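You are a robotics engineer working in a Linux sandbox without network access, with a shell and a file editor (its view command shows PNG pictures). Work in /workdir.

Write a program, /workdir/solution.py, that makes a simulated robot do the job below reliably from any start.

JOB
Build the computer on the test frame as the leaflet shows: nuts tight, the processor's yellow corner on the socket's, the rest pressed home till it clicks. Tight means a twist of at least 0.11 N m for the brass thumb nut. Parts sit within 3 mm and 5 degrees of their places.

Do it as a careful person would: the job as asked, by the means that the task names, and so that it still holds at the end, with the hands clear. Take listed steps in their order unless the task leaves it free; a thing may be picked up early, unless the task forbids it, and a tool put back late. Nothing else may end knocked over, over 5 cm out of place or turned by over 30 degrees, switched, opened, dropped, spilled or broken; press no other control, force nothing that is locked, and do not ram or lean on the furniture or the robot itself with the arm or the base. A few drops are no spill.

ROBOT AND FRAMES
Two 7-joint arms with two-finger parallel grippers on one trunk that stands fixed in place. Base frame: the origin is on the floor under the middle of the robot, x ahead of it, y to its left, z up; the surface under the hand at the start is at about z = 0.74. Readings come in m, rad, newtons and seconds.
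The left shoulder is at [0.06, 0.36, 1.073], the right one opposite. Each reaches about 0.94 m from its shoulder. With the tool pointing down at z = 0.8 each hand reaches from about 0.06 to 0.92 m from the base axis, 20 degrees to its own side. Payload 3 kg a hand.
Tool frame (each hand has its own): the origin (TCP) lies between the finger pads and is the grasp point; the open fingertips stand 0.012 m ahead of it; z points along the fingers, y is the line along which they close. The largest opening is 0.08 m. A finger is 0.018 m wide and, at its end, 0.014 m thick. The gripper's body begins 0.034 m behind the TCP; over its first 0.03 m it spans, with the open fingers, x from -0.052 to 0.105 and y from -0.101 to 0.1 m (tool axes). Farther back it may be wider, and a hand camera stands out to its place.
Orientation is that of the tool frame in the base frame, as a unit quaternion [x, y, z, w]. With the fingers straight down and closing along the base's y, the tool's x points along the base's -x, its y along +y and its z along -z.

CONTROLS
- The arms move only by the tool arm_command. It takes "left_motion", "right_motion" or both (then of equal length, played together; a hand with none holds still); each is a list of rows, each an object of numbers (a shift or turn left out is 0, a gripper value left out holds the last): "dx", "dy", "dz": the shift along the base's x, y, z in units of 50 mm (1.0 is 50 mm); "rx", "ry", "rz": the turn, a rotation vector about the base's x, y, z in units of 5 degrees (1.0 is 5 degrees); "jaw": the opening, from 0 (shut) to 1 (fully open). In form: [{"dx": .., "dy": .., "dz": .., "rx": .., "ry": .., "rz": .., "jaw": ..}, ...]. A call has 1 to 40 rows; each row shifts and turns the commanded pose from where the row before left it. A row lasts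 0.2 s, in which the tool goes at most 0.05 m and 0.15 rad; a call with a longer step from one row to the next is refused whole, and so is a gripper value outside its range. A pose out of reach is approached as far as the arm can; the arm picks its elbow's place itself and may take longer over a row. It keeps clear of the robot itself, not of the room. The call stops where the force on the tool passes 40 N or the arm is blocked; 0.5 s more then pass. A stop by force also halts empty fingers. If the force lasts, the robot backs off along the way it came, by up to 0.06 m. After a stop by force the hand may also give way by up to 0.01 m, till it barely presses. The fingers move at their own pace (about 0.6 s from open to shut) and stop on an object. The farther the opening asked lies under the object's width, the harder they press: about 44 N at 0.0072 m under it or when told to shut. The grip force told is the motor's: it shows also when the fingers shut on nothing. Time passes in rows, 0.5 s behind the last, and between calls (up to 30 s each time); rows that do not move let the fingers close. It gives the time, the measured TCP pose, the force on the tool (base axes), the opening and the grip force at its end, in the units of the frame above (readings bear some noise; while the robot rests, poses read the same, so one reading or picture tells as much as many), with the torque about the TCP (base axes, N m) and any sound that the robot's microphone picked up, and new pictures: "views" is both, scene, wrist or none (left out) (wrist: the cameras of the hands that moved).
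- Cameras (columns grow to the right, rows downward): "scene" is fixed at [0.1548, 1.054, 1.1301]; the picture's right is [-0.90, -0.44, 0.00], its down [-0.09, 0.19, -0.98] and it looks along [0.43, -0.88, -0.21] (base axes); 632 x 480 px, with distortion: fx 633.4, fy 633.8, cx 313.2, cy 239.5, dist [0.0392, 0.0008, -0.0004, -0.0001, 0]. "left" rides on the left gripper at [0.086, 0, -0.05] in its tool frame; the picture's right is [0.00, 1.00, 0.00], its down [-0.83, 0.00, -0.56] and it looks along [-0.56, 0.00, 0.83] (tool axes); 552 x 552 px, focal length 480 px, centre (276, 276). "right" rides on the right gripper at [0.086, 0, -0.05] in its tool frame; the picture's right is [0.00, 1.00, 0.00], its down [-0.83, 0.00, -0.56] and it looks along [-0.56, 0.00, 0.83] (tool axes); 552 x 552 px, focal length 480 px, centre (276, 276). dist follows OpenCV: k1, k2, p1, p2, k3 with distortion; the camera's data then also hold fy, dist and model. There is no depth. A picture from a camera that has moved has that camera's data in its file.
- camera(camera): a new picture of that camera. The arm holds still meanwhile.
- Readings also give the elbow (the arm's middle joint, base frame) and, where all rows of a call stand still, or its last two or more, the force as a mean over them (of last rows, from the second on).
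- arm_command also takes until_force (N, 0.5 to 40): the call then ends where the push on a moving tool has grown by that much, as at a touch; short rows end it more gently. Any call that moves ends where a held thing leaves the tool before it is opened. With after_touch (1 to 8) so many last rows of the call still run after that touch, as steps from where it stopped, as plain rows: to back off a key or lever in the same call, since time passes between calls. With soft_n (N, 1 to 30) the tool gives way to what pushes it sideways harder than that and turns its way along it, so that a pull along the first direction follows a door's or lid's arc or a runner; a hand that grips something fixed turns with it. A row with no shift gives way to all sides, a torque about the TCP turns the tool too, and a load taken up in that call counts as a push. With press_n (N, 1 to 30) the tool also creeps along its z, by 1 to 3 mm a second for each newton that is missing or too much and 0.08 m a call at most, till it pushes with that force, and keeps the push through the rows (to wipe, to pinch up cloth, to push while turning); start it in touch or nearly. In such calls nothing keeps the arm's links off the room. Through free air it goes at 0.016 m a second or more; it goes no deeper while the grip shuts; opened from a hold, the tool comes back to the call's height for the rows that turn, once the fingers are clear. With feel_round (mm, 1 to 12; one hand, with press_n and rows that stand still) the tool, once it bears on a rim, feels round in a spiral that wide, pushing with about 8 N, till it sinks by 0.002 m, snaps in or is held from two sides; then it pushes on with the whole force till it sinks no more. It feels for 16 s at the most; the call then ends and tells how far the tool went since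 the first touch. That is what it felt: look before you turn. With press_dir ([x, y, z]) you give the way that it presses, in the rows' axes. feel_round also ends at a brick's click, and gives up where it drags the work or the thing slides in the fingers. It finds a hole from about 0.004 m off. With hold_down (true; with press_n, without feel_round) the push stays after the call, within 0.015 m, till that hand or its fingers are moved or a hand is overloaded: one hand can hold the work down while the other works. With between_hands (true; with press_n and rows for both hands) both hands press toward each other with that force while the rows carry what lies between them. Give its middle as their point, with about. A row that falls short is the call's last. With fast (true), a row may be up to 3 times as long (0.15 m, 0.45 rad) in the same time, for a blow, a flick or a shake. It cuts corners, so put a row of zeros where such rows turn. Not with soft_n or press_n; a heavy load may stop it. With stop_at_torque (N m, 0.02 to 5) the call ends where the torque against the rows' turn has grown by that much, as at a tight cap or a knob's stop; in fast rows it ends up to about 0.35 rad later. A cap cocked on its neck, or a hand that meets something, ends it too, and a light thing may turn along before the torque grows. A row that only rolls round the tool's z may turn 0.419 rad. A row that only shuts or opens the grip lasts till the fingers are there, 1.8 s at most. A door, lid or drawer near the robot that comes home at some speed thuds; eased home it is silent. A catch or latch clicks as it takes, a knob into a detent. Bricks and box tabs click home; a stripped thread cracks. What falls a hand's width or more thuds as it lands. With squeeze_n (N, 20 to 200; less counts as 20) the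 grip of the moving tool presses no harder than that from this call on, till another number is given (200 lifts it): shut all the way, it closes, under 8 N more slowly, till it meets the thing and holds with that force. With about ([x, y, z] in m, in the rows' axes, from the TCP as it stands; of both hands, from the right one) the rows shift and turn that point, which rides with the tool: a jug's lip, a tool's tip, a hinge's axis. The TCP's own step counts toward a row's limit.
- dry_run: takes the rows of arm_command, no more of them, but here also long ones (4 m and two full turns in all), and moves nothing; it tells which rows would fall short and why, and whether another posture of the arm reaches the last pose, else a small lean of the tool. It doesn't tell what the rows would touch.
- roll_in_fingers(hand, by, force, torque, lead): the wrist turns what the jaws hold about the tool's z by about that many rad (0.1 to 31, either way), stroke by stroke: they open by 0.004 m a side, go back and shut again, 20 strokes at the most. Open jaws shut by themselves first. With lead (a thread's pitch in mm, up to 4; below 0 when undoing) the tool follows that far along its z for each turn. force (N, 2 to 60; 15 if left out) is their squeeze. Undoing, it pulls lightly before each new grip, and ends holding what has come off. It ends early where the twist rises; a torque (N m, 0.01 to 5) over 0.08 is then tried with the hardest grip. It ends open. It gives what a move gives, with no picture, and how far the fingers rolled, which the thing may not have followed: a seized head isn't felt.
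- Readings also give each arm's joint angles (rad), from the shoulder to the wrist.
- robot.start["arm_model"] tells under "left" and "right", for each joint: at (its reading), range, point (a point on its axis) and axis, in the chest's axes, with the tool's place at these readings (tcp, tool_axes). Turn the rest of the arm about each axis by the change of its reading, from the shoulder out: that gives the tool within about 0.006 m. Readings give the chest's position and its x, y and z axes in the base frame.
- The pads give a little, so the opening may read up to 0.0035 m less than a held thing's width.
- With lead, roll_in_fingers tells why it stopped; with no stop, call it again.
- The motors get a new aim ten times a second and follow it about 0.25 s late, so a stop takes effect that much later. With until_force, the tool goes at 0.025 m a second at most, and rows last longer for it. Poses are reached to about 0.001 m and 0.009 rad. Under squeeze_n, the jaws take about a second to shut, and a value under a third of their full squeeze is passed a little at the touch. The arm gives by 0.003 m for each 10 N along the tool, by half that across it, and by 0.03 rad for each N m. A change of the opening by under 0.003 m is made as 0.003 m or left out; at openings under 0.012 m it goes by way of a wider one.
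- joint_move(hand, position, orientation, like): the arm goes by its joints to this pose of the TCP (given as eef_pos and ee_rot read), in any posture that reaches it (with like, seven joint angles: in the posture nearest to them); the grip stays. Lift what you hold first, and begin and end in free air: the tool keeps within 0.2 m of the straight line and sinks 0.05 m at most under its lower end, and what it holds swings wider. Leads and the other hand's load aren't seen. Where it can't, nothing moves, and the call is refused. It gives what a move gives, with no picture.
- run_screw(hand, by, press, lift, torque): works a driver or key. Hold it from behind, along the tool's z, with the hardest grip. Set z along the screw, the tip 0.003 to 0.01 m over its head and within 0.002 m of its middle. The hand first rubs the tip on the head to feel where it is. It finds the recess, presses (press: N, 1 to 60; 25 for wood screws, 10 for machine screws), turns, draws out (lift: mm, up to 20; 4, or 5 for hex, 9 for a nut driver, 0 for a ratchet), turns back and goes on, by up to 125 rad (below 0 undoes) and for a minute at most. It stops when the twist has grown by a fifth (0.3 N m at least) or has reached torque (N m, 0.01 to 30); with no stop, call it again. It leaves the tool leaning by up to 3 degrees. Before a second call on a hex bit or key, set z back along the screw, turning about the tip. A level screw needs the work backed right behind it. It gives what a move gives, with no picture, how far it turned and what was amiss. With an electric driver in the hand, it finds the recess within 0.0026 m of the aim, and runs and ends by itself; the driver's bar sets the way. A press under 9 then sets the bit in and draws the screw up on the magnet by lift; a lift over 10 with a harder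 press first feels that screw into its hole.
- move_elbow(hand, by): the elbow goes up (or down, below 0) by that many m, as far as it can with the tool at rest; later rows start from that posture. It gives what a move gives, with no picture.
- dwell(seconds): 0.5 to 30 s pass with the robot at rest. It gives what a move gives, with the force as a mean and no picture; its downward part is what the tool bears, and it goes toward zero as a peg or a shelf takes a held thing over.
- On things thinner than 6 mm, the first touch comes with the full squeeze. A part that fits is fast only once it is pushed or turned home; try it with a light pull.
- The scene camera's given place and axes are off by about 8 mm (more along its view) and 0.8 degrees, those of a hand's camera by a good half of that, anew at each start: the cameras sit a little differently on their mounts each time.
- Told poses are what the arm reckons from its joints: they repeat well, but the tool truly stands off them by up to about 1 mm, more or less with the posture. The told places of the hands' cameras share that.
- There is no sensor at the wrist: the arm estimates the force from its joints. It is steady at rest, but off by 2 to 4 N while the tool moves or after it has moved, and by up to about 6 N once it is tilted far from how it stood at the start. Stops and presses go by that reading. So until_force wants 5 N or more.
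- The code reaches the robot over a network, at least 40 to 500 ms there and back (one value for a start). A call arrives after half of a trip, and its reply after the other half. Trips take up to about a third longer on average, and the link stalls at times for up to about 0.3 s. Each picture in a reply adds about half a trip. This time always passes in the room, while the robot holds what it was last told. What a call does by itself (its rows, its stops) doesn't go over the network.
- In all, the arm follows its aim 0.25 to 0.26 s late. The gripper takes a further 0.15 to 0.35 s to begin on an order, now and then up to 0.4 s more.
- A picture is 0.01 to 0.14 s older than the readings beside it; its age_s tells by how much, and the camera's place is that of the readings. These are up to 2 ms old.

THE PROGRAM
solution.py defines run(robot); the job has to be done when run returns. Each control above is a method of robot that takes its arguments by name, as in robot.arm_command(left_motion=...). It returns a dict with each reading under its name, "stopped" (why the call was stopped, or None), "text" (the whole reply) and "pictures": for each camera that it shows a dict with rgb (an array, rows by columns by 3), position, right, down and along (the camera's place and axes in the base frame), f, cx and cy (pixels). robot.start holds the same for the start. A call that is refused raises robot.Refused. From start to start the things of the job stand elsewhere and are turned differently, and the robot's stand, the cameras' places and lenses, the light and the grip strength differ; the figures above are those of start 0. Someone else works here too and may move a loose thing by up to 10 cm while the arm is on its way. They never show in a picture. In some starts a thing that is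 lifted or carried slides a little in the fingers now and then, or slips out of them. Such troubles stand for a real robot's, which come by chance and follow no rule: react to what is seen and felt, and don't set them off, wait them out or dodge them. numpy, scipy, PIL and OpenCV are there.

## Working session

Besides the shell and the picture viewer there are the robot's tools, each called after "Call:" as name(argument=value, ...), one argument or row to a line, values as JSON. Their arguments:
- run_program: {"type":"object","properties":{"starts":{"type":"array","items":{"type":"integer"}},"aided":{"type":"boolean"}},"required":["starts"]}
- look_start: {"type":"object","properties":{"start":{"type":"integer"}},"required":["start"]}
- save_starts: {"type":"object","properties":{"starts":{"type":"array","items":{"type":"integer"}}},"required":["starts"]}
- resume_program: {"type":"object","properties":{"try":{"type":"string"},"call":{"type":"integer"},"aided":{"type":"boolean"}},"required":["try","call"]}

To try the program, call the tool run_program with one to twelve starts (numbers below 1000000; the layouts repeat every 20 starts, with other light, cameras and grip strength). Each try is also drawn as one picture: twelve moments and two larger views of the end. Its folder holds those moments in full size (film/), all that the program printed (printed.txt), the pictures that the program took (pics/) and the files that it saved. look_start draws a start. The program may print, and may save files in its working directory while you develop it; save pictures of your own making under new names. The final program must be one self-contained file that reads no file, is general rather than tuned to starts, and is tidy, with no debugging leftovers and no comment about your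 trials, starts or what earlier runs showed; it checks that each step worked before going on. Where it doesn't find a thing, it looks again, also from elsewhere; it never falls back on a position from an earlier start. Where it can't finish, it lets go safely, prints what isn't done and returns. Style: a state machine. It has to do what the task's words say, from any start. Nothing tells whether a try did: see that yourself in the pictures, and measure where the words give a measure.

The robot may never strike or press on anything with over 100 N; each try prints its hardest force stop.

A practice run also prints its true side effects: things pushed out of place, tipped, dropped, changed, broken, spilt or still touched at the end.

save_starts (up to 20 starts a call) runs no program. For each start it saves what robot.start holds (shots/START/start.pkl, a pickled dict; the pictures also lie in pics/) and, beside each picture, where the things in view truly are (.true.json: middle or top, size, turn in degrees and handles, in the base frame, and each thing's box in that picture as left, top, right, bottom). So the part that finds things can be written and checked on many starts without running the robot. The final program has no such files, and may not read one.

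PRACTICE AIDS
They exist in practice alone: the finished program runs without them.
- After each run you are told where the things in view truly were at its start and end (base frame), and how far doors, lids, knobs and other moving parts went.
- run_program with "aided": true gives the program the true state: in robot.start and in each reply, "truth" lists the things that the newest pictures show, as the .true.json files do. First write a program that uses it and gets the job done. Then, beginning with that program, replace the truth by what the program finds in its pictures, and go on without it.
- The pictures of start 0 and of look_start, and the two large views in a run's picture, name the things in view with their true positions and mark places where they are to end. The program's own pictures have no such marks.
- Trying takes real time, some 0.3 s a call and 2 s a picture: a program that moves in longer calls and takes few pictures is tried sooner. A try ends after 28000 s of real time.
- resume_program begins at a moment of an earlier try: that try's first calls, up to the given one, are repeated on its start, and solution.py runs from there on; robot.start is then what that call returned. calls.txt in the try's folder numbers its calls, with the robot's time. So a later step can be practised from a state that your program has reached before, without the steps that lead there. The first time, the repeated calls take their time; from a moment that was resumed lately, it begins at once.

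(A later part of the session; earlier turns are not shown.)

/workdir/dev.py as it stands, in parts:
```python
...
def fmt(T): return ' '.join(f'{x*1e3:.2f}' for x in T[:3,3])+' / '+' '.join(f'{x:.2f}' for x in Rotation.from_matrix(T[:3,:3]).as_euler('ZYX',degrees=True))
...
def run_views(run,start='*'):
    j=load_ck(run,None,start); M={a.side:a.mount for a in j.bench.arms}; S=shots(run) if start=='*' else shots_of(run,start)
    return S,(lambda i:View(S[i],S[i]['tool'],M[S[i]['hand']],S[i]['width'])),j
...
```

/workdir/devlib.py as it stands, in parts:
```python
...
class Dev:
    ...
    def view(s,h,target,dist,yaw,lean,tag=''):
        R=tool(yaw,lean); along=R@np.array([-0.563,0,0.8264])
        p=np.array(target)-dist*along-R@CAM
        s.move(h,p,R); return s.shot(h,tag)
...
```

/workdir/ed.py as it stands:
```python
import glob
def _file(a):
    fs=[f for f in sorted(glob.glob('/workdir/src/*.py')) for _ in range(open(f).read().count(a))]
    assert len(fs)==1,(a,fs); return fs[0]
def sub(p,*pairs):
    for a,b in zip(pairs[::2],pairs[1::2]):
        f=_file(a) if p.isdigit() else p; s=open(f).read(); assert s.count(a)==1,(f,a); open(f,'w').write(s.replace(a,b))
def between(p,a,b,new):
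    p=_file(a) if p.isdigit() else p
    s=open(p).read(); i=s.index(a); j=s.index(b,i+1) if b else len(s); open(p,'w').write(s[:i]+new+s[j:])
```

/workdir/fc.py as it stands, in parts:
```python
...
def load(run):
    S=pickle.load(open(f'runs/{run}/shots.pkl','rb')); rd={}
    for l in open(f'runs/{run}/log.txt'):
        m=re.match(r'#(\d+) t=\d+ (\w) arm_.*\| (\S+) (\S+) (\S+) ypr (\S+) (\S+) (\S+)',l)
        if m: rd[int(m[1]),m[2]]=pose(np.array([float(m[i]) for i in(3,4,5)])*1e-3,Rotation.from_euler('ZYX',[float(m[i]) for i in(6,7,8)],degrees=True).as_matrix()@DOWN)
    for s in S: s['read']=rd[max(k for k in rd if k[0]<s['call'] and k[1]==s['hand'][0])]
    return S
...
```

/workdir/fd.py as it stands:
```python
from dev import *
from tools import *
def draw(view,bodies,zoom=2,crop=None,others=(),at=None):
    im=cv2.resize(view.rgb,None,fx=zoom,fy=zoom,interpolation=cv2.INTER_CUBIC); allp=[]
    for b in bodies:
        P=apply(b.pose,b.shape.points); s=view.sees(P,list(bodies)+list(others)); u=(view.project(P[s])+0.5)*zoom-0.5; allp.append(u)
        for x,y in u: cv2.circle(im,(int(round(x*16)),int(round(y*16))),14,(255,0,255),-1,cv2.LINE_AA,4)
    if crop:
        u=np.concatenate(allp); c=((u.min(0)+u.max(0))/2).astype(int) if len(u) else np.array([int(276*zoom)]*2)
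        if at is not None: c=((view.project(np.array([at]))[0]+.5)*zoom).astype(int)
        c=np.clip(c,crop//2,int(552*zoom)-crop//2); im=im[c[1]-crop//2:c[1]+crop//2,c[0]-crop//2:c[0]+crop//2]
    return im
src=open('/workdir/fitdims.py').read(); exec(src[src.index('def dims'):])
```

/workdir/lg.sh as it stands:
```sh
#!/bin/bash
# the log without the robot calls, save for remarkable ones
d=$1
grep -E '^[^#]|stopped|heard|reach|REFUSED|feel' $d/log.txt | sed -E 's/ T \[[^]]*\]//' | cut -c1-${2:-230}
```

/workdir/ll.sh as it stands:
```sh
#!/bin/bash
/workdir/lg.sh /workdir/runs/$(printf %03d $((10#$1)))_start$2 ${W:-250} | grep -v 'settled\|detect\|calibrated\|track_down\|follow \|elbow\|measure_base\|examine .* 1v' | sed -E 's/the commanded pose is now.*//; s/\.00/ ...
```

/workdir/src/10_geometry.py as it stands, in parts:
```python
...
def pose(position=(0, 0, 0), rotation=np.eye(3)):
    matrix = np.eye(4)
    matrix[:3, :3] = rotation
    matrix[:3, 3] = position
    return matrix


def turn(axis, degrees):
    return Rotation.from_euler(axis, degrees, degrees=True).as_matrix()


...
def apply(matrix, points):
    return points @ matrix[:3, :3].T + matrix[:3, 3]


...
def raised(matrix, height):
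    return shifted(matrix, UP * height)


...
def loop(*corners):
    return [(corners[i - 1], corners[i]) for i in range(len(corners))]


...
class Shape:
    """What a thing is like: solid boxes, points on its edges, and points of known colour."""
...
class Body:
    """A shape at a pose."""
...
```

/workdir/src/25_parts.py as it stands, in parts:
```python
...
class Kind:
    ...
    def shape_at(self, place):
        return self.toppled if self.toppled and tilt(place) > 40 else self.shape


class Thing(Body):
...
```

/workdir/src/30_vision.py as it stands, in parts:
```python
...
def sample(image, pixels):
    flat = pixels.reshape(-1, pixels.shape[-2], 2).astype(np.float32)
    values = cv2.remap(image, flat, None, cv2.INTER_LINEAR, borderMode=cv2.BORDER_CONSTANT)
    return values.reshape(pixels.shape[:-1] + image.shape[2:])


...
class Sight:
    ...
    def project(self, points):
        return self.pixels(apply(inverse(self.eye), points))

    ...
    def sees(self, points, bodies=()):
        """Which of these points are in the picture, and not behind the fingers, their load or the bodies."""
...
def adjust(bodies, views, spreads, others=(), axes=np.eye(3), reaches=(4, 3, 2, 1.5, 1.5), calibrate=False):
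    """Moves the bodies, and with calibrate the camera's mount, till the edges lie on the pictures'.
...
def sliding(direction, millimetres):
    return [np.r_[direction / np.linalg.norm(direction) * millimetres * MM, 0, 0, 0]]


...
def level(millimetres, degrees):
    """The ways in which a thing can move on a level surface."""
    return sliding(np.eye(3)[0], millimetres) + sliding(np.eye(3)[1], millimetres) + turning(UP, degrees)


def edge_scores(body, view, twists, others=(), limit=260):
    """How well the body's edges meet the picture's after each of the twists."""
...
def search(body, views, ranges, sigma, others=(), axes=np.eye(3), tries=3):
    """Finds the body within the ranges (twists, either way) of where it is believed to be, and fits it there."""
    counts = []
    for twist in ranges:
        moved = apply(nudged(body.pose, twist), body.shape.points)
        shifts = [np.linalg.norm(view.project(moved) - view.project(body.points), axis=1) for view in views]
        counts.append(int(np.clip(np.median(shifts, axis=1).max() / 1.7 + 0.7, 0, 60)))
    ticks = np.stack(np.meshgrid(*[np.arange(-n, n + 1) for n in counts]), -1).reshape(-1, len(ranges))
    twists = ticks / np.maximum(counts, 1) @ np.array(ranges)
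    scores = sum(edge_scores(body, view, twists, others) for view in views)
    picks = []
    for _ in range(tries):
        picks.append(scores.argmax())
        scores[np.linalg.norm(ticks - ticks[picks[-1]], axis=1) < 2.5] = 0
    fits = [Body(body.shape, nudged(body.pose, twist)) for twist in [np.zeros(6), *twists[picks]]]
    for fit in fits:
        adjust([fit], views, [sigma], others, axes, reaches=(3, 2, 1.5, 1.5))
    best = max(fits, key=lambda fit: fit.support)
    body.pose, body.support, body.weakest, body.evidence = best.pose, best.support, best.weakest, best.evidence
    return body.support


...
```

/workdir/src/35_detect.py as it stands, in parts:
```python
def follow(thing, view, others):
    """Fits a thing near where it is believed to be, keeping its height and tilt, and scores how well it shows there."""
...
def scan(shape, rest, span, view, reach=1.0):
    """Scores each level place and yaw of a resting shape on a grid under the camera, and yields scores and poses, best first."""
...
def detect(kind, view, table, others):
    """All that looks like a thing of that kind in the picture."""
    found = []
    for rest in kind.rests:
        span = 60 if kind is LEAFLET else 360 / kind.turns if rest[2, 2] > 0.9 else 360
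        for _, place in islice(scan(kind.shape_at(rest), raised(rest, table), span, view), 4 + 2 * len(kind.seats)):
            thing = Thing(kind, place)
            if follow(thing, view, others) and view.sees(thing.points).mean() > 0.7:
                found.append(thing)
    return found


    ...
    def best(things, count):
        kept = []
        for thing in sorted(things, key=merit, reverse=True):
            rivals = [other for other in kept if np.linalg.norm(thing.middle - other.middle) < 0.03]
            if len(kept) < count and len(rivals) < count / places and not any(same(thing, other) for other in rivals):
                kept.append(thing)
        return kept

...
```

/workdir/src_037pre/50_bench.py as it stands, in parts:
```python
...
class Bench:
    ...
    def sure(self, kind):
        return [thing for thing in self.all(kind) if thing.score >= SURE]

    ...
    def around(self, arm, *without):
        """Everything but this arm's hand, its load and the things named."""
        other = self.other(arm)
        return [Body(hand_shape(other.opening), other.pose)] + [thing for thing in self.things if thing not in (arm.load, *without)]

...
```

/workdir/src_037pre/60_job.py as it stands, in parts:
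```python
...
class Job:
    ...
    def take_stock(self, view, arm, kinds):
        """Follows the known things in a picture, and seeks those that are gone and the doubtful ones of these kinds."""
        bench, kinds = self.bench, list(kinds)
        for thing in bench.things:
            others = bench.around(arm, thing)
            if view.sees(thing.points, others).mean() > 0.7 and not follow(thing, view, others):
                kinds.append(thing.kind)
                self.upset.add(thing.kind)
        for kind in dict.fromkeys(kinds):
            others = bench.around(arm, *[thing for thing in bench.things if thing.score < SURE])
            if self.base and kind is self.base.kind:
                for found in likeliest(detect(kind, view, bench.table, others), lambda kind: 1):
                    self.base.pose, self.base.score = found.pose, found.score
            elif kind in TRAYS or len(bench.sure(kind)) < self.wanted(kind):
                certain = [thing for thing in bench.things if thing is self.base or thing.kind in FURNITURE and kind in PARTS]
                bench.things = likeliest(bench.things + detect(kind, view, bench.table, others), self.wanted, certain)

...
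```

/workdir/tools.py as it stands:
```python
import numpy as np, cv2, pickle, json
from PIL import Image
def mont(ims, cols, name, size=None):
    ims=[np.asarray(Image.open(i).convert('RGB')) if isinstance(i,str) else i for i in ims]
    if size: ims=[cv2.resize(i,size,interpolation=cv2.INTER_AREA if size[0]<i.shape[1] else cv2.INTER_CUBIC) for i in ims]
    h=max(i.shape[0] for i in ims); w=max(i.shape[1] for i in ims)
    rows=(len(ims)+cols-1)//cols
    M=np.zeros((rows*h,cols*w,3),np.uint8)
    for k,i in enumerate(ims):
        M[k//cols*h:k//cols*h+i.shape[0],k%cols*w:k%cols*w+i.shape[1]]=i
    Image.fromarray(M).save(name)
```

View /workdir/v.png

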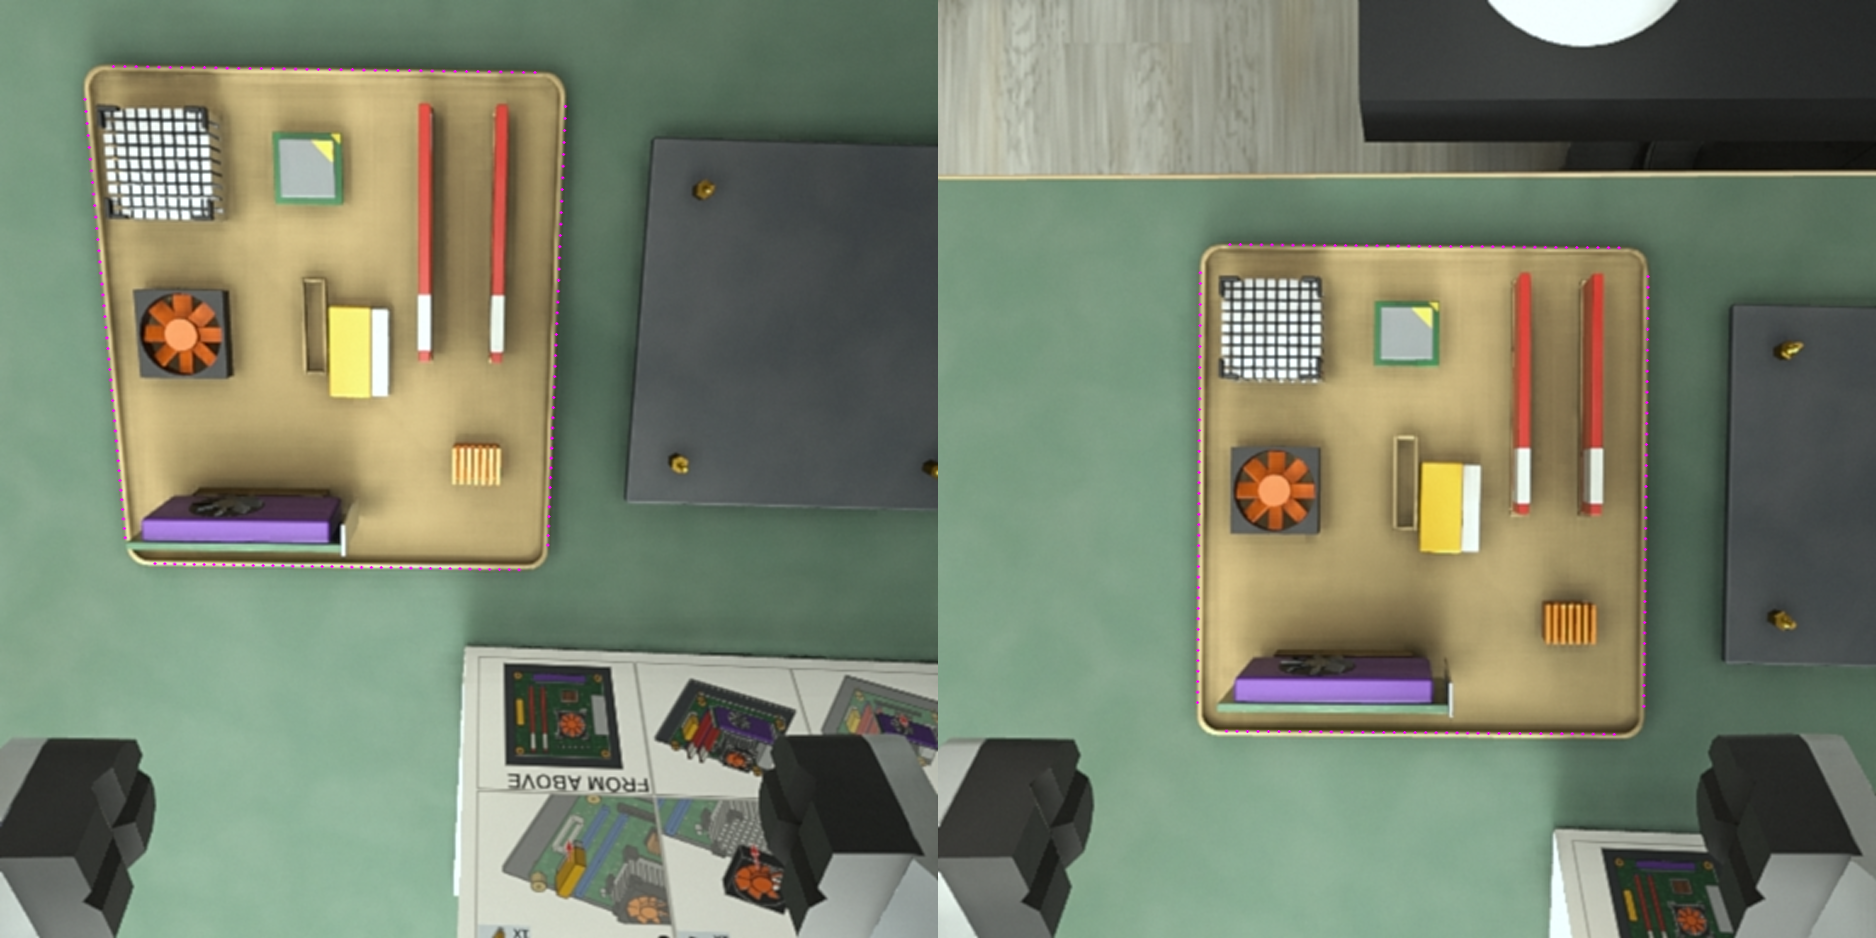

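```bash
cd /workdir; cat > e.py <<'E'
from ed import *
sub('35','''        for _, place in islice(scan(kind.shape_at(rest), raised(rest, table), span, view), 4 + 2 * len(kind.seats)):
            thing = Thing(kind, place)
            if follow(thing, view, others) and view.sees(thing.points).mean() > 0.7:
                found.append(thing)
''','''        for promise, place in islice(scan(kind.shape_at(rest), raised(rest, table), span, view), 4 + 2 * len(kind.seats)):
            thing = Thing(kind, place)
            if follow(thing, view, others) and view.sees(thing.points).mean() > 0.7:
                thing.score *= min(promise / 0.8, 1) if kind in TRAYS else 1
                found.append(thing)
''')
sub('60','''            others = bench.around(arm, *[thing for thing in bench.things if thing.score < SURE])
''','''            others = bench.around(arm, *[thing for thing in bench.things if thing.score < SURE or thing.kind is kind and kind not in PARTS])
''','elif kind in TRAYS or len(bench.sure(kind))','elif kind in FURNITURE or len(bench.sure(kind))')
sub('30','best = max(fits, key=lambda fit: fit.support)','best = max(fits, key=lambda fit: fit.evidence)')
E
python3 e.py; ./ll.sh 36 61 | grep -v 'held\|grip\|inspect base\|insert base' | cut -c1-230 | sed -n '/find:thumb/,$p' | grep -v "examine" | head -150
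```

```text
== find:thumb nut try 0 call 79
== pick:thumb nut try 0 call 82
!! TROUBLE pick the thumb nut is not where it was
== recover:thumb nut try 1 call 91
== find:thumb nut try 1 call 91
    track 3 [[541.  86. 757.] t178 0.35] [[540. 141. 757.] t178 0.34] [[492.  52. 753.] t2 0.44] [[541.  88. 752.] t10 0.43] [[494.  52. 753.] t17 0.42] [[540. 142. 753.] t3 0.42] 13s [([0.539, 0.197, 0.752], 0), ([0.539, 0.142, 0
    track 6 [[492.  52. 753.] t1 0.43] [[494.  52. 752.] t16 0.37] [[492.  52. 756.] t179 0.30] [[493.  53. 752.] t11 0.35] [[494.  54. 753.] t19 0.33] [[492.  52. 758.] t50 0.25] 12s [([0.539, 0.197, 0.752], 0), ([0.539, 0.142, 0
== pick:thumb nut try 1 call 108
== find:thumb nut try 1 call 127
    track 3 [[540.  86. 758.] t179 0.37] [[539. 141. 757.] t178 0.37] [[539. 196. 757.] t176 0.34] [[493.  52. 752.] t7 0.44] [[540.  87. 753.] t3 0.44] [[491.  52. 757.] t176 0.32] 31s [([0.539, 0.197, 0.752], 0), ([0.539, 0.142,
    track 6 [[492.  52. 752.] t0 0.43] [[495.  53. 753.] t24 0.33] [[494.  51. 753.] t22 0.33] [[492.  52. 757.] t178 0.27] [[492.  52. 757.] t57 0.25] [[539.  87. 753.] t104 0.24] 11s [([0.539, 0.197, 0.752], 0), ([0.539, 0.142, 
== pick:thumb nut try 1 call 145
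    plan thumb nut 0.30 right hold 0 0 20.50 / -135 0 0 open 28.0 yaw 162 | none | 0.36 right hold 0 0 20.50 / -135 0 0 open 28.0 yaw 136
== insert:thumb nut try 1 call 161
!! TROUBLE insert TEST DROP
== recover:thumb nut try 2 call 167
== find:thumb nut try 2 call 167
    track 3 [[ 535. -393.  749.] t92 0.35] [[ 501. -389.  774.] t80 0.33] [[ 535. -394.  750.] t63 0.32] [[ 501. -390.  774.] t86 0.31] [[ 529. -395.  799.] t119 0.26] [[ 502. -393.  839.] t118 0.23] 16s [([0.539, 0.197, 0.752], 0
    track 6 [[ 535. -393.  750.] t89 0.32] [[ 534. -389.  752.] t66 0.30] [[ 535. -393.  749.] t64 0.28] [[ 534. -393.  751.] t116 0.27] [[ 534. -392.  750.] t61 0.26] [[ 533. -393.  753.] t150 0.24] 16s [([0.539, 0.197, 0.752], 0
== pick:thumb nut try 2 call 183
    plan thumb nut 1.98 right hold -15.62 -8.19 10.45 / -60 0 90 open 23.9 yaw 14 | none | none
== set_aside:thumb nut try 2 call 194
    on seat thumb nut -175.29 51.28 -15.19 / 10.21 89.87 -179.89 0.36
== find:thumb nut try 3 call 200
    track 3 [[413.  97. 752.] t90 0.47] [[540.  87. 757.] t179 0.39] [[540. 142. 757.] t179 0.39] [[539. 197. 757.] t177 0.38] [[539. 142. 753.] t2 0.45] [[540.  87. 754.] t2 0.45] 22s [([0.539, 0.197, 0.752], 0), ([0.539, 0.142, 
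    track 6 [[413.  97. 751.] t90 0.42] [[414.  98. 750.] t90 0.33] [[412.  97. 753.] t63 0.31] [[414.  98. 748.] t70 0.31] [[412.  97. 754.] t115 0.28] [[414.  97. 746.] t83 0] 18s [([0.539, 0.197, 0.752], 0), ([0.539, 0.142, 0.7
== pick:thumb nut try 3 call 218
    plan thumb nut 2.76 right hold -9.24 0 -3.15 / 180 -70 180 open 27.6 yaw 103 | 1.23 left hold 0 0 23.50 / -90 0 0 open 28.0 yaw -0 | 2.20 left hold 0 0 23.50 / -90 0 0 open 28.0 yaw -44
== hand_over:thumb nut try 3 call 238
== insert:thumb nut try 3 call 255
    on seat thumb nut 0.54 0.45 10.18 / 135.20 0.25 -0.16 0.66
#270 t=654 l arm_ motion=3 ress_n=8 ss_dir=[0, 0, -1] _round=4 | 368.0 -87.2 793.4 ypr -43.7 -0.3 -0.9 F [-3.4, -2.1, 1.7] w 14.3/45 the left tool went since the first touch: [-004, 019, -059] stopped in row 3 (left hand): it sank
    on seat thumb nut -1.24 -0.07 4.19 / 135.09 0.76 -0.12 0.66
== inspect:thumb nut try 3 call 272
    on seat thumb nut -0.93 -0.68 4.20 / 132.07 0.72 -0.10 0.57
== screw:thumb nut try 3 call 278
    arc (np.float64(9.498282204194055), np.float64(3.839724354387525))
#300 t=804 l roll by=3.84 force=15 torque=0.14 lead=0.7 | 367.1 -87.0 786.7 ypr -132.1 0.5 0.1 F [-2.0, -1.7, 0.4] w 24.4/0 fingers rolled: 3.316 strokes: 3 stopped: the twist at the wrist rose to the torque asked for
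#304 t=837 l roll by=0.6 force=15 torque=0.14 lead=0.7 | 367.4 -86.7 786.0 ypr 0.5 0.5 0.0 F [-2.4, -1.5, 0.5] w 24.4/0 fingers rolled: 0.035 strokes: 2 stopped: the twist at the wrist rose to the torque asked for
== inspect:thumb nut try 3 call 306
    on seat thumb nut -0.88 -0.22 -0.49 / 6.02 0.02 0.02 0.56
== choose:thumb nut try 3 call 311
== find:chipset cooler try 0 call 311
== pick:chipset cooler try 0 call 315
    plan chipset cooler 0.36 right hold 0 0 19 / 0 0 0 open 34.0 yaw -85 | none | 0.98 right hold 0 0 19 / 0 0 0 open 34.0 yaw 91
== insert:chipset cooler try 0 call 333
!! TROUBLE insert TEST DROP
== recover:chipset cooler try 1 call 339
== find:chipset cooler try 1 call 339
    track 3 [[ 594. -389.  751.] t90 0.73] [[ 591. -388.  757.] t35 0.51] [[ 431. -470.  781.] t65 0.36] [[ 561. -477.  757.] t66 0.32] [[ 435. -469.  787.] t27 0.22] [[ 563. -489.  755.] t66 0] 45s [([0.594, -0.389, 0.751], 90)]
    track 6 [[ 594. -389.  751.] t90 0.70] [[ 595. -385.  751.] t90 0.55] [[ 593. -388.  754.] t3 0.44] [[ 591. -388.  755.] t21 0.44] [[ 593. -388.  751.] t111 0.49] [[ 595. -389.  753.] t25 0.40] 18s [([0.594, -0.389, 0.751], 90
== pick:chipset cooler try 1 call 355
    plan chipset cooler 1.73 right hold 1.08 15.02 7.90 / -165 0 90 open 24.8 yaw -106 | 0.62 left hold 0 0 19 / 90 -15 0 open 39.9 yaw -105 | 1.85 left hold 0 0 19 / 90 -15 0 open 39.9 yaw 1
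== hand_over:chipset cooler try 1 call 372
== insert:chipset cooler try 1 call 390
    on seat chipset cooler 0.16 0.22 1.85 / 0.02 -0.05 0.17 0.69
== inspect:chipset cooler try 1 call 404
    on seat chipset cooler 0.05 -0.58 0.89 / -0.06 -0.10 0.34 0.81
== push:chipset cooler try 1 call 410
#422 t=1104 l arm_ motion=2 views=none | 409.3 -144.2 795.7 ypr 1.3 0.0 -0.1 F [-8.5, 5.5, 21.9] w 0.0/33 heard: snap
== inspect:chipset cooler try 1 call 423
    on seat chipset cooler -0.15 -0.43 -0.44 / -0.07 -0.03 0.46 0.8
== choose:chipset cooler try 1 call 428
== find:memory module try 0 call 428
== pick:memory module try 0 call 432
    plan memory module 0.45 right hold 0 0 31 / 90 0 0 open 17.6 yaw 5 | none | 0.37 right hold 0 0 31 / 90 0 0 open 17.6 yaw 1
== insert:memory module try 0 call 449
!! TROUBLE insert TEST DROP
== recover:memory module try 1 call 451
== find:memory module try 1 call 451
    track 3 [[ 395. -267.  754.] t89 0.36] [[ 451. -264.  754.] t89 0.37] [[ 431. -265.  754.] t89 0.31] [[ 473. -262.  754.] t89 0.30] [[ 426. -264.  772.] t82 0.25] [[ 395. -270.  748.] t50 0.20] 66s [([0.431, -0.265, 0.755], 90
    track 6 [[ 397. -267.  754.] t91 0.31] [[ 451. -264.  754.] t91 0.28] [[ 431. -265.  754.] t90 0.26] [[ 467. -262.  754.] t90 0.26] [[ 474. -262.  751.] t93 0.24] [[ 437. -264.  754.] t90 0.24] 36s [([0.431, -0.265, 0.755], 90
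== pick:memory module try 1 call 468
!! TROUBLE pick the fingers did not get the memory module
== recover:memory module try 2 call 488
== find:memory module try 2 call 490
    track 3 [[ 432. -276.  745.] t10 0.48] [[ 431. -265.  755.] t91 0.36] [[ 477. -262.  754.] t91 0.30] [[ 395. -268.  755.] t91 0.27] [[ 372. -427.  764.] t0 0.23] [[ 452. -263.  774.] t85 0.22] 73s [([0.431, -0.265, 0.755], 90)
    track 6 [[ 432. -277.  745.] t5 0.44] [[ 431. -265.  755.] t91 0.29] [[ 396. -278.  745.] t12 0.28] [[ 427. -266.  754.] t92 0.23] [[ 437. -265.  754.] t92 0.22] 60s [([0.431, -0.265, 0.755], 90), ([0.372, -0.426, 0.761], 0)]
== pick:memory module try 2 call 507
    plan memory module 0.41 right hold 0 0 31 / 90 0 0 open 17.6 yaw 5 | none | none
== set_aside:memory module try 2 call 518
#521 t=1410 r move by=0.3 | 521.2 126.0 784.0 ypr 94.6 0.1 0.3 F [1.0, -1.5, -0.5] w 5.3/45 right hand out of reach, approached as far as the arm can: row 1
    on seat memory module -319.15 70.64 -22.65 / 93.09 0.50 0.04 0.53
== find:memory module try 3 call 525
    track 3 [[528. 127. 761.] t33 0.44] [[527. 131. 764.] t31 0.30] [[539.  -1. 734.] t3 0.31] [[530.  91. 760.] t31 0.28] [[530. 172. 760.] t27 0.18] [[530.  72. 761.] t30 0.12] 101s [([0.431, -0.265, 0.755], 90), ([0.526, 0.127,
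    track 6 [[529. 127. 761.] t33 0.45] [[529.  91. 760.] t33 0.30] [[528. 132. 762.] t32 0.30] [[528. 127. 761.] t34 0.22] [[583. 120. 738.] t17 0.21] [[584.  82. 740.] t23 0.17] 46s [([0.431, -0.265, 0.755], 90), ([0.526, 0.127,
== pick:memory module try 3 call 543
#558 t=1548 r arm_ motion=9 _force=7 | 539.0 126.5 776.9 ypr 90.8 0.2 33.4 F [0.4, -1.4, -1.4] w 17.4/0 stopped in row 9 (right hand): the force on the tool changed by as much as was asked; the commanded pose now lies on the row's
!! TROUBLE pick the fingers met something on their way to the memory module
== recover:memory module try 4 call 558
== find:memory module try 4 call 560
    track 3 [[527. 127. 760.] t37 0.56] [[528.  91. 759.] t36 0.34] [[538.  91. 758.] t27 0.29] [[535. 127. 757.] t12 0.26] [[523. 126. 785.] t30 0.21] [[521. 135. 793.] t28 0.16] 119s [([0.431, -0.265, 0.755], 90), ([0.525, 0.127
    track 6 [[527. 127. 760.] t38 0.58] [[528.  91. 759.] t37 0.38] [[540. 127. 759.] t29 0.30] [[535. 127. 757.] t12 0.24] [[537.  90. 766.] t29 0.21] [[527. 169. 759.] t36 0.21] 41s [([0.431, -0.265, 0.755], 90), ([0.525, 0.127,
== pick:memory module try 4 call 578
    plan memory module 1.59 right hold -2.05 -0.46 30.90 / 78.70 -4.08 -19.60 open 27.4 yaw 79 | none | none
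== set_aside:memory module try 4 call 589
    on seat memory module -320.45 -17.09 -21.30 / 89.74 0.04 -0.46 0.63
== find:memory module try 5 call 594
    track 3 [[421. 131. 739.] t21 0.50] [[423.  94. 747.] t91 0.23] [[425.  95. 742.] t113 0.20] [[436. 163. 741.] t114 0.20] [[435. 166. 747.] t91 0.16] [[428. 124. 747.] t91 0.14] 102s [([0.431, -0.265, 0.755], 90), ([0.429, 0.1
    track 6 [[417. 132. 737.] t4 0.42] [[410.  97. 737.] t1 0.29] [[428. 130. 737.] t2 0.25] [[431. 130. 738.] t3 0.21] [[424.  94. 747.] t90 0.19] [[425. 103. 743.] t106 0.16] 39s [([0.431, -0.265, 0.755], 90), ([0.429, 0.13, 0.7
== pick:memory module try 5 call 613
!! TROUBLE pick the memory module is not where it was
== recover:memory module try 6 call 620
== find:memory module try 6 call 620
    track 3 [[430. 130. 746.] t72 0.45] [[422. 131. 739.] t26 0.51] [[424.  94. 747.] t91 0.21] [[425.  94. 742.] t109 0.18] [[438. 171. 741.] t109 0.15] [[399. 135. 742.] t69 0.06] 92s [([0.431, -0.265, 0.755], 90), ([0.429, 0.13
    track 6 [[417. 132. 737.] t4 0.44] [[430. 130. 747.] t72 0.34] [[411.  97. 737.] t1 0.31] [[428. 130. 737.] t3 0.24] [[424.  94. 747.] t90 0.17] [[428. 124. 747.] t90 0.06] 43s [([0.431, -0.265, 0.755], 90), ([0.429, 0.13, 0.7
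== pick:memory module try 6 call 637
!! TROUBLE pick the memory module is not where it was
== recover:memory module try 7 call 642
== find:memory module try 7 call 642
    track 3 [[422. 131. 739.] t27 0.51] [[457. 129. 742.] t3 0.20] [[424.  94. 743.] t108 0.17] [[438. 173. 742.] t109 0.15] [[398. 135. 743.] t69 0.06] 75s [([0.431, -0.265, 0.755], 90), ([0.429, 0.13, 0.747], 90)]
    track 6 [[417. 132. 737.] t5 0.42] [[428. 130. 737.] t3 0.25] [[459. 128. 741.] t7 0.19] [[424.  94. 747.] t90 0.16] [[425.  97. 743.] t106 0.14] 38s [([0.431, -0.265, 0.755], 90), ([0.429, 0.13, 0.747], 90)]
== pick:memory module try 7 call 658
!! TROUBLE pick the memory module is not where it was
== recover:memory module try 8 call 663
== find:memory module try 8 call 663
    track 3 [[418. 132. 738.] t9 0.53] [[427. 130. 738.] t6 0.33] [[424.  93. 743.] t108 0.19] [[424.  96. 747.] t91 0.17] [[411. 139. 793.] t31 0.16] [[437. 172. 742.] t109 0.15] 88s [([0.431, -0.265, 0.755], 90), ([0.429, 0.13, 
    track 6 [[417. 132. 737.] t5 0.43] [[411.  97. 737.] t2 0.28] [[428. 130. 737.] t1 0.24] [[460. 128. 741.] t12 0.18] [[425. 102. 743.] t106 0.16] [[437. 168. 742.] t106 0.13] 43s [([0.431, -0.265, 0.755], 90), ([0.429, 0.13, 0
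== pick:memory module try 8 call 679
!! TROUBLE pick the memory module is not where it was
== recover:memory module try 9 call 685
== find:memory module try 9 call 685
    track 3 [[421. 131. 739.] t24 0.50] [[418. 126. 737.] t12 0.26] [[457. 127. 740.] t4 0.22] [[425.  95. 742.] t109 0.17] [[438. 172. 740.] t110 0.17] [[438. 168. 740.] t110 0.16] 88s [([0.431, -0.265, 0.755], 90), ([0.429, 0.13
    track 6 [[417. 132. 737.] t5 0.42] [[421. 132. 738.] t22 0.40] [[410.  97. 737.] t1 0.29] [[428. 130. 737.] t3 0.25] [[415. 126. 737.] t2 0.23] [[421.  95. 739.] t63 0.11] 41s [([0.431, -0.265, 0.755], 90), ([0.429, 0.13, 0.74
== pick:memory module try 9 call 703
!! TROUBLE pick the memory module is not where it was
== recover:memory module try 10 call 709
== find:memory module try 10 call 709
    track 3 [[418. 132. 738.] t9 0.52] [[426. 130. 738.] t6 0.31] [[430.  95. 751.] t10 0.22] [[424.  94. 744.] t108 0.21] [[437. 170. 742.] t109 0.16] [[465. 124. 743.] t33 0.15] 108s [([0.431, -0.265, 0.755], 90), ([0.429, 0.13,
    track 6 [[417. 132. 737.] t5 0.43] [[421. 131. 739.] t24 0.41] [[410.  96. 737.] t1 0.30] [[428. 130. 737.] t2 0.25] [[462. 129. 739.] t13 0.20] [[425. 101. 744.] t105 0.18] 48s [([0.431, -0.265, 0.755], 90), ([0.429, 0.13, 0.
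== pick:memory module try 10 call 726
!! TROUBLE pick the memory module is not where it was
== recover:memory module try 11 call 731
== finish:memory module try 11 call 731
END
```

```bash
cd /workdir; grep -n 'shot .*find:memory' runs/036_start61/log.txt | awk '{print $1,$3,$4}' | cut -d: -f2 | tr '\n' ';' | cut -c1-900; cat > t.py <<'E'
from fd import *
S,V,j=run_views(36,61)
idx=[i for i,s in enumerate(S) if 'find:mem' in s['tag']]
by={s['call']:i for i,s in enumerate(S)}
a=[i for i in idx if 451<S[i]['call']<=468]; b=[i for i in idx if 594<S[i]['call']<=613]
print(a,b)
mont([V(i).rgb for i in a[-4:]+b[-4:]],4,'v.png',(500,500))
E
OMP_NUM_THREADS=1 python3 t.py
```

```text
#432 116 right;#454 122 right;#456 123 right;#458 124 right;#460 125 right;#462 126 right;#465 127 right;#468 128 right;#494 134 right;#496 135 right;#498 136 right;#500 137 right;#502 138 right;#505 139 right;#507 140 right;#530 144 left;#532 145 left;#534 146 left;#536 147 left;#538 148 left;#541 149 left;#543 150 left;#564 155 left;#566 156 left;#568 157 left;#570 158 left;#572 159 left;#575 160 left;#578 161 left;#599 165 left;#601 166 left;#603 167 left;#606 168 left;#608 169 left;#611 170 left;#613 171 left;#624 174 left;#626 175 left;#628 176 left;#630 177 left;#632 178 left;#635 179 left;#637 180 left;#645 183 left;#647 184 left;#649 185 left;#651 186 left;#653 187 left;#656 188 left;#658 189 left;#666 192 left;#668 193 left;#670 194 left;#672 195 left;#674 196 left;#677 197 left;#679 198 left;#689 201 left;#691 202 left;#693 203 left;#696 204 left;#698 205 left;#701 206 left;#70
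[122, 123, 124, 125, 126, 127, 128] [165, 166, 167, 168, 169, 170, 171]
```

View /workdir/v.png

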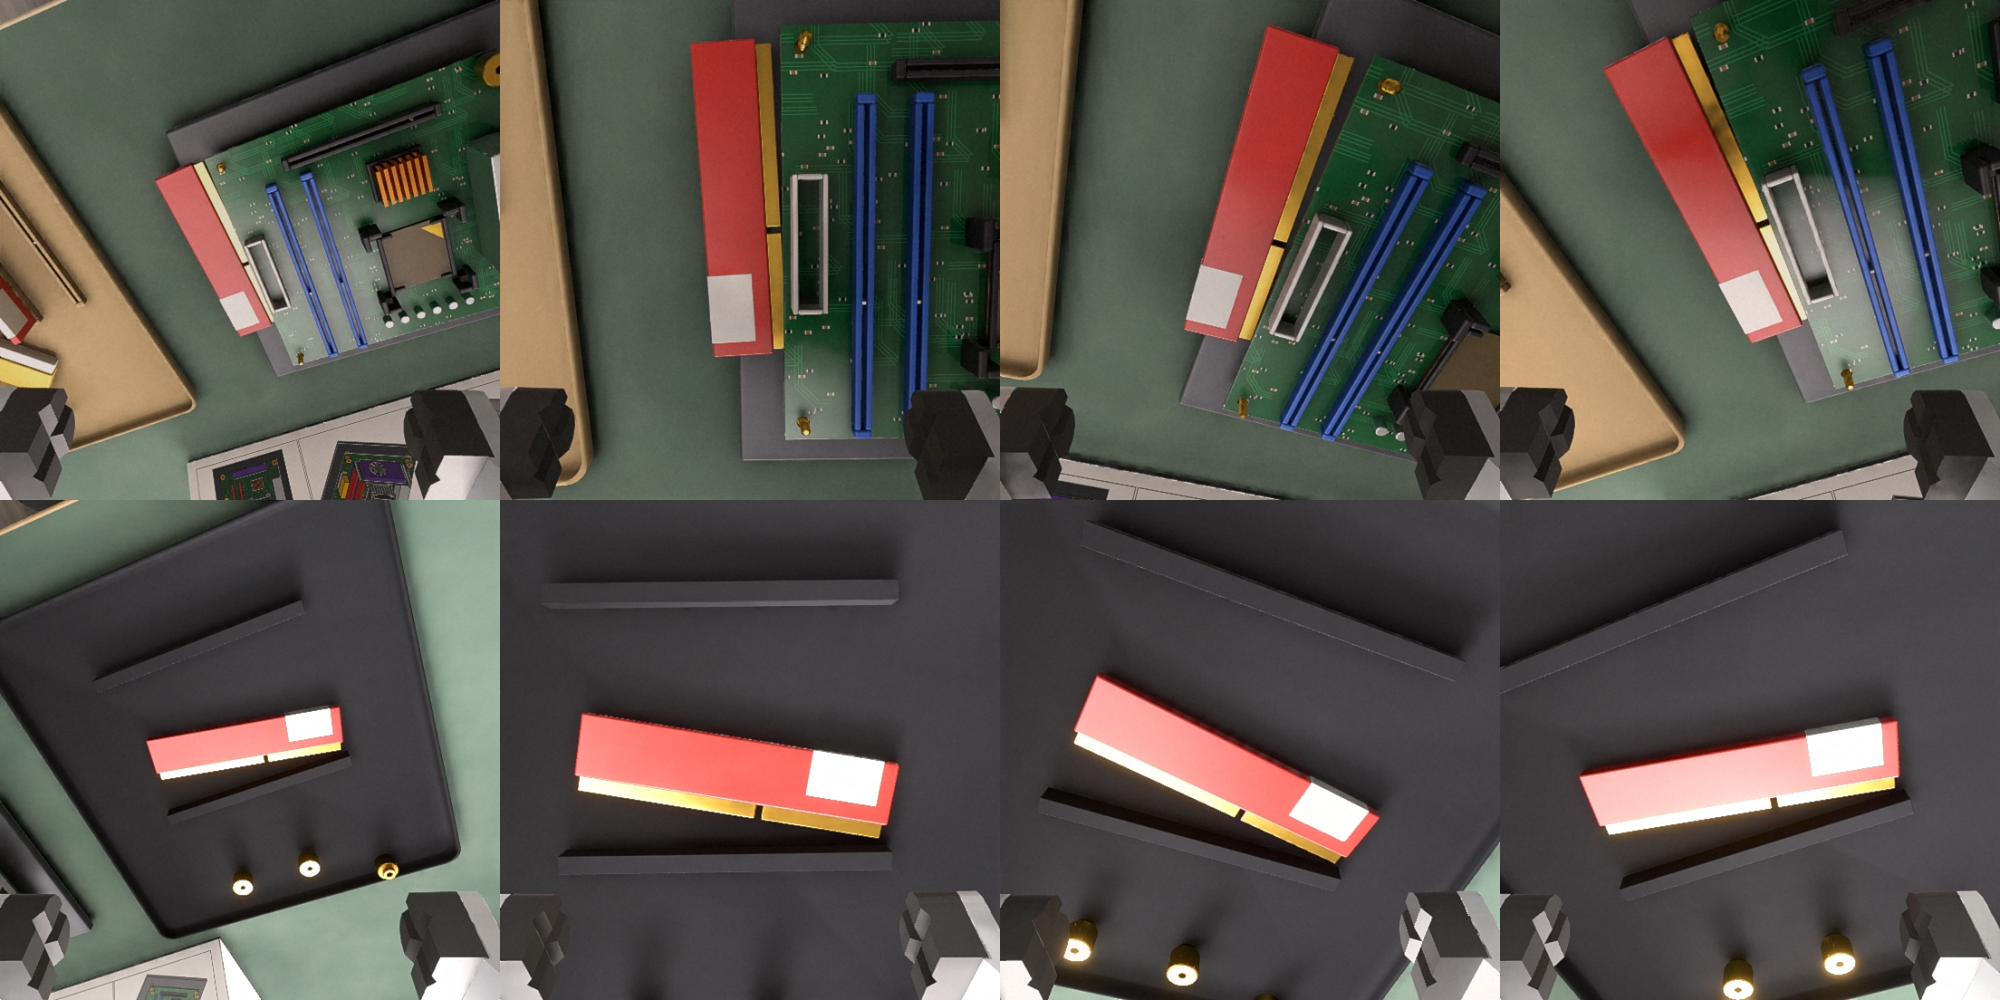

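```bash
cd /workdir; cat > t.py <<'E'
from fd import *
S,V,j=run_views(36,61)
def face(x,y,ly,lo,hi): return loop((x,y-ly/2,lo),(x,y+ly/2,lo),(x,y+ly/2,hi),(x,y-ly/2,hi))
def shape(lo=8.3,cl=130,ny=20):
    stick,label,con=box(0,0,5.6,132.2,lo,32.7),box(0,45.1,6.5,30.1,14,33.15),box(0,0,1.6,cl,0,lo)
    L=[]
    for s in(-1,1): L+=face(s*2.8,0,132.2,lo,32.7)+face(s*3.25,45.1,30.1,14,33.15)+face(s*.8,0,cl,0,lo)[:2]+face(s*.8,0,cl,0,lo)[2:3]+face(s*.8,ny,3,0,lo)[::2]
    return Shape([stick,label,con],L,2)
ims=[]
for idx,mid in(((126,127,128),(.431,-.265,.755)),((169,170,171),(.429,.13,.747))):
    views=[V(i) for i in idx]; best=None
    for side in(90,-90):
        for yaw in range(0,360,3):
            R=turn('z',yaw)@turn('y',side); b=Body(shape(),pose(np.array(mid)-R@[0,0,.0164],R)); sc=sum(edge_scores(b,v,np.zeros((1,6)))[0] for v in views)
            if best is None or sc>best[0]: best=(sc,b)
    b=best[1]; search(b,views,level(3,3)+sliding(UP,2),FREE); adjust([b],views,[FREE]); print(fmt(b.pose),b.support)
    v=views[0]; s=np.sign(b.pose[2,0])
    for x in(2.8,):
        ys,zs=np.meshgrid(np.arange(-72,72,.125),np.arange(38,-6,-.125)); P=apply(b.pose,np.stack([np.full(ys.shape,s*x),ys,zs],-1)*MM)
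        im=sample(v.rgb,v.project(P)).copy()
        for y in range(-70,71,10): cv2.line(im,(int((y+72)*8),0),(int((y+72)*8),12),(255,255,0),1); cv2.putText(im,str(y),(int((y+72)*8),24),0,.4,(255,255,0))
        for z in range(0,36,2): cv2.line(im,(0,int((38-z)*8)),(20 if z%10 else 40,int((38-z)*8)),(255,255,0),1)
        ims+= [im,cv2.resize(draw(v,[b],zoom=2),(352,352))]
mont([np.concatenate(ims[:2],1),np.concatenate(ims[2:],1)],1,'v.png')
E
OMP_NUM_THREADS=1 python3 t.py
```

```text
429.87 -248.27 754.80 / 74.12 89.32 160.15 0.4368403160859542
445.48 127.26 747.28 / -65.48 -89.63 56.23 0.5673779730438704
```

View /workdir/v.png

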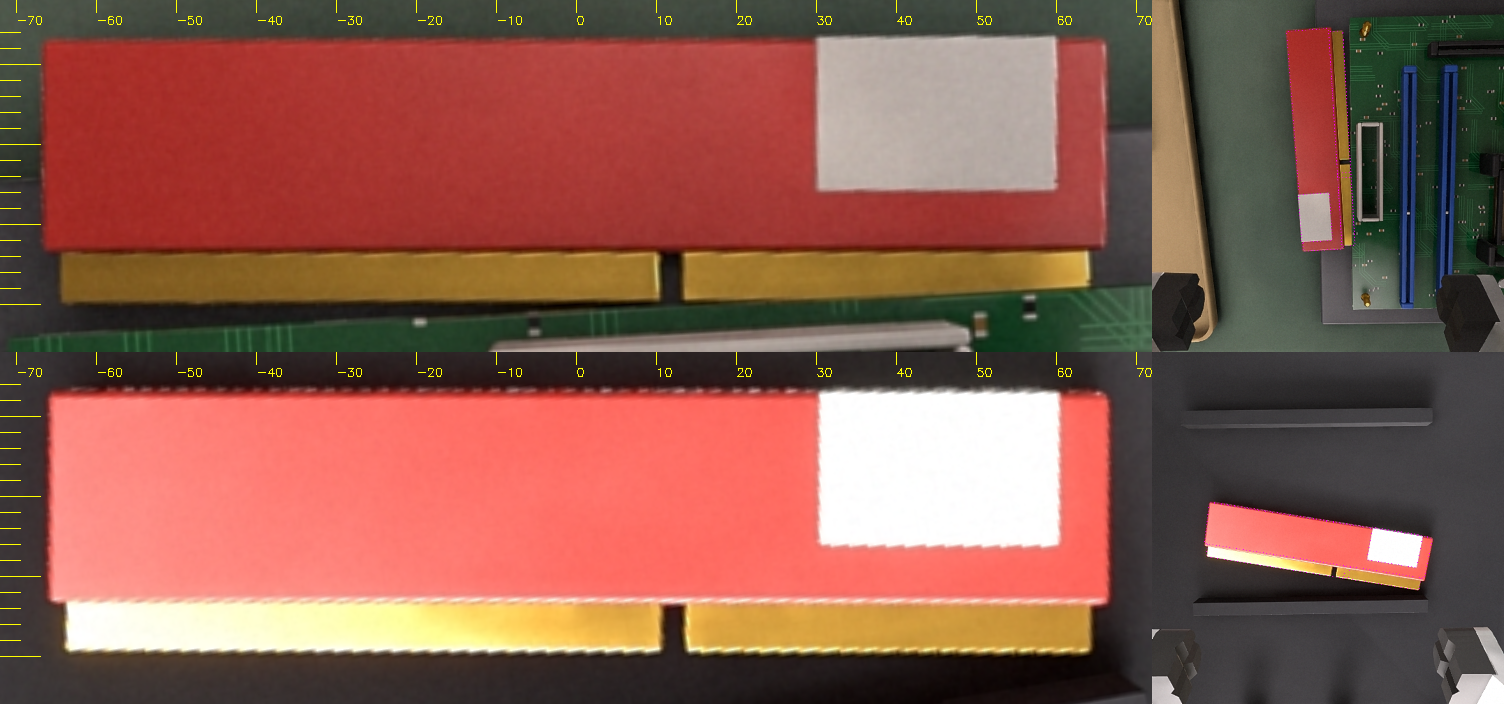

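```bash
cd /workdir; cat ttd.py mkdrop.py; python3 -c "
from fd import *
D=pickle.load(open('drops.pkl','rb')); print(len(D)); print([(i,)+tuple(str(x)[:14] for x in d[:2]) for i,d in enumerate(D)] if isinstance(D[0],tuple) else D[0].keys())"
```

```text
from fd import *
D=pickle.load(open('drops.pkl','rb')); K={k.name:k for k in PARTS+FURNITURE}
sel=eval(sys.argv[1]); ims=[]
def say(ts,c): return ' '.join(f'[{tilt(x.pose):.0f} {np.linalg.norm(apply(x.pose,(x.shape.solids[:,0].min(0)+x.shape.solids[:,1].max(0))/2)-c)*1e3:.0f}mm {x.score:.2f} {x.support:.2f} {x.evidence:.0f}]' for x in ts)
for i in sel:
    d=D[i]; kind=K[d['name']]; c=np.array(d['truth']['centre']); others=[]
    for n,p,s in d['things']:
        t=Thing(K.get(n,BOARD),p); t.shape=copy(t.shape); t.shape.solids=s; others+=[t]*(n!='junk' or d['name']=='thumb nut')
    far,near=([View(s,s['tool'],d['mount'],s['width']) for s in d[w]] for w in('far','near'))
    t0=time.time(); h=track_down(kind,far,[.743,.767],.15,others); t1=time.time()
    hh=[x for x in h if np.linalg.norm(x.middle-c)<.03]
    ts=track_down(kind,near+far,[d['truth']['foot_top_z'][0]+.003],.03+Body(kind.shape,np.eye(4)).radius*1.5,others,hh); t=ts[0]
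    mid=apply(t.pose,(t.shape.solids[:,0].min(0)+t.shape.solids[:,1].max(0))/2); e=np.linalg.norm(mid-c)*1e3; dt=tilt(t.pose)-d['truth']['tilt']
    print(i,d['name'][-6:],d['truth']['tilt'],'ok ' if e<4 and abs(dt)<7 else 'BAD','far',say(h[:1],c),'near',say(ts[:3],c),f'{t1-t0:.0f}+{time.time()-t1:.0f}s',flush=True)
from fd import *
import ast
D=[]
for st in (20,23,29,24):
    S=shots_of(35,st); j=load_ck(35,None,st); M={a.side:a.mount for a in j.bench.arms}
    L=open(f'runs/035_start{st}/log.txt').read().split('\n')
    far=[];cur=None
    for l in L:
        m=re.match(r'#(\d+) shot (\d+) \w+ (far|near):',l)
        if m:
            (far if m[3]=='far' else cur['near']).append(S[int(m[2])])
        if l.startswith('DROPPED') and '{' in l:
            name=l[8:l.index(' from')]; t=ast.literal_eval(l[l.index('{'):]); at=np.array(l[l.index('[')+1:l.index(']')].split(),float)
            cur=dict(start=st,name=name,truth=t,at=at,far=far,near=[],mount=M[far[0]['hand']],call=far[0]['call']); D.append(cur); far=[]
for d in D:
    cks=sorted(glob.glob(f"runs/035_start{d['start']}/ck*.pkl")); c=[int(k[-8:-4]) for k in cks if int(k[-8:-4])<=d['call']][-1]
    j=load_ck(35,c,d['start']); d['things']=[(t.kind.name,t.pose,t.shape.solids) for t in j.bench.things if t is not j.part]
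pickle.dump(D,open('drops.pkl','wb'))
ims=[]
for i,d in enumerate(D):
    s=d['near'][0]; v=View(s,s['tool'],d['mount'],s['width']); u=v.project(np.array([d['truth']['centre']]))[0].astype(int)
    h={'thumb nut':50,'memory module':190,'graphics card':190}.get(d['name'],110); u=np.clip(u,h,552-h)
    im=cv2.resize(v.rgb[u[1]-h:u[1]+h,u[0]-h:u[0]+h],(300,300),interpolation=cv2.INTER_CUBIC); cv2.putText(im,f"{i} t{d['truth']['tilt']}",(3,16),0,.55,(255,0,255),2); ims.append((d['name'],im))
print(len(D))
mont([im for n,im in ims if n=='thumb nut'],4,'v.png'); mont([im for n,im in sorted(ims,key=lambda x:x[0]) if n!='thumb nut'],5,'m.png')
38
dict_keys(['start', 'name', 'truth', 'at', 'far', 'near', 'mount', 'call', 'things'])
```

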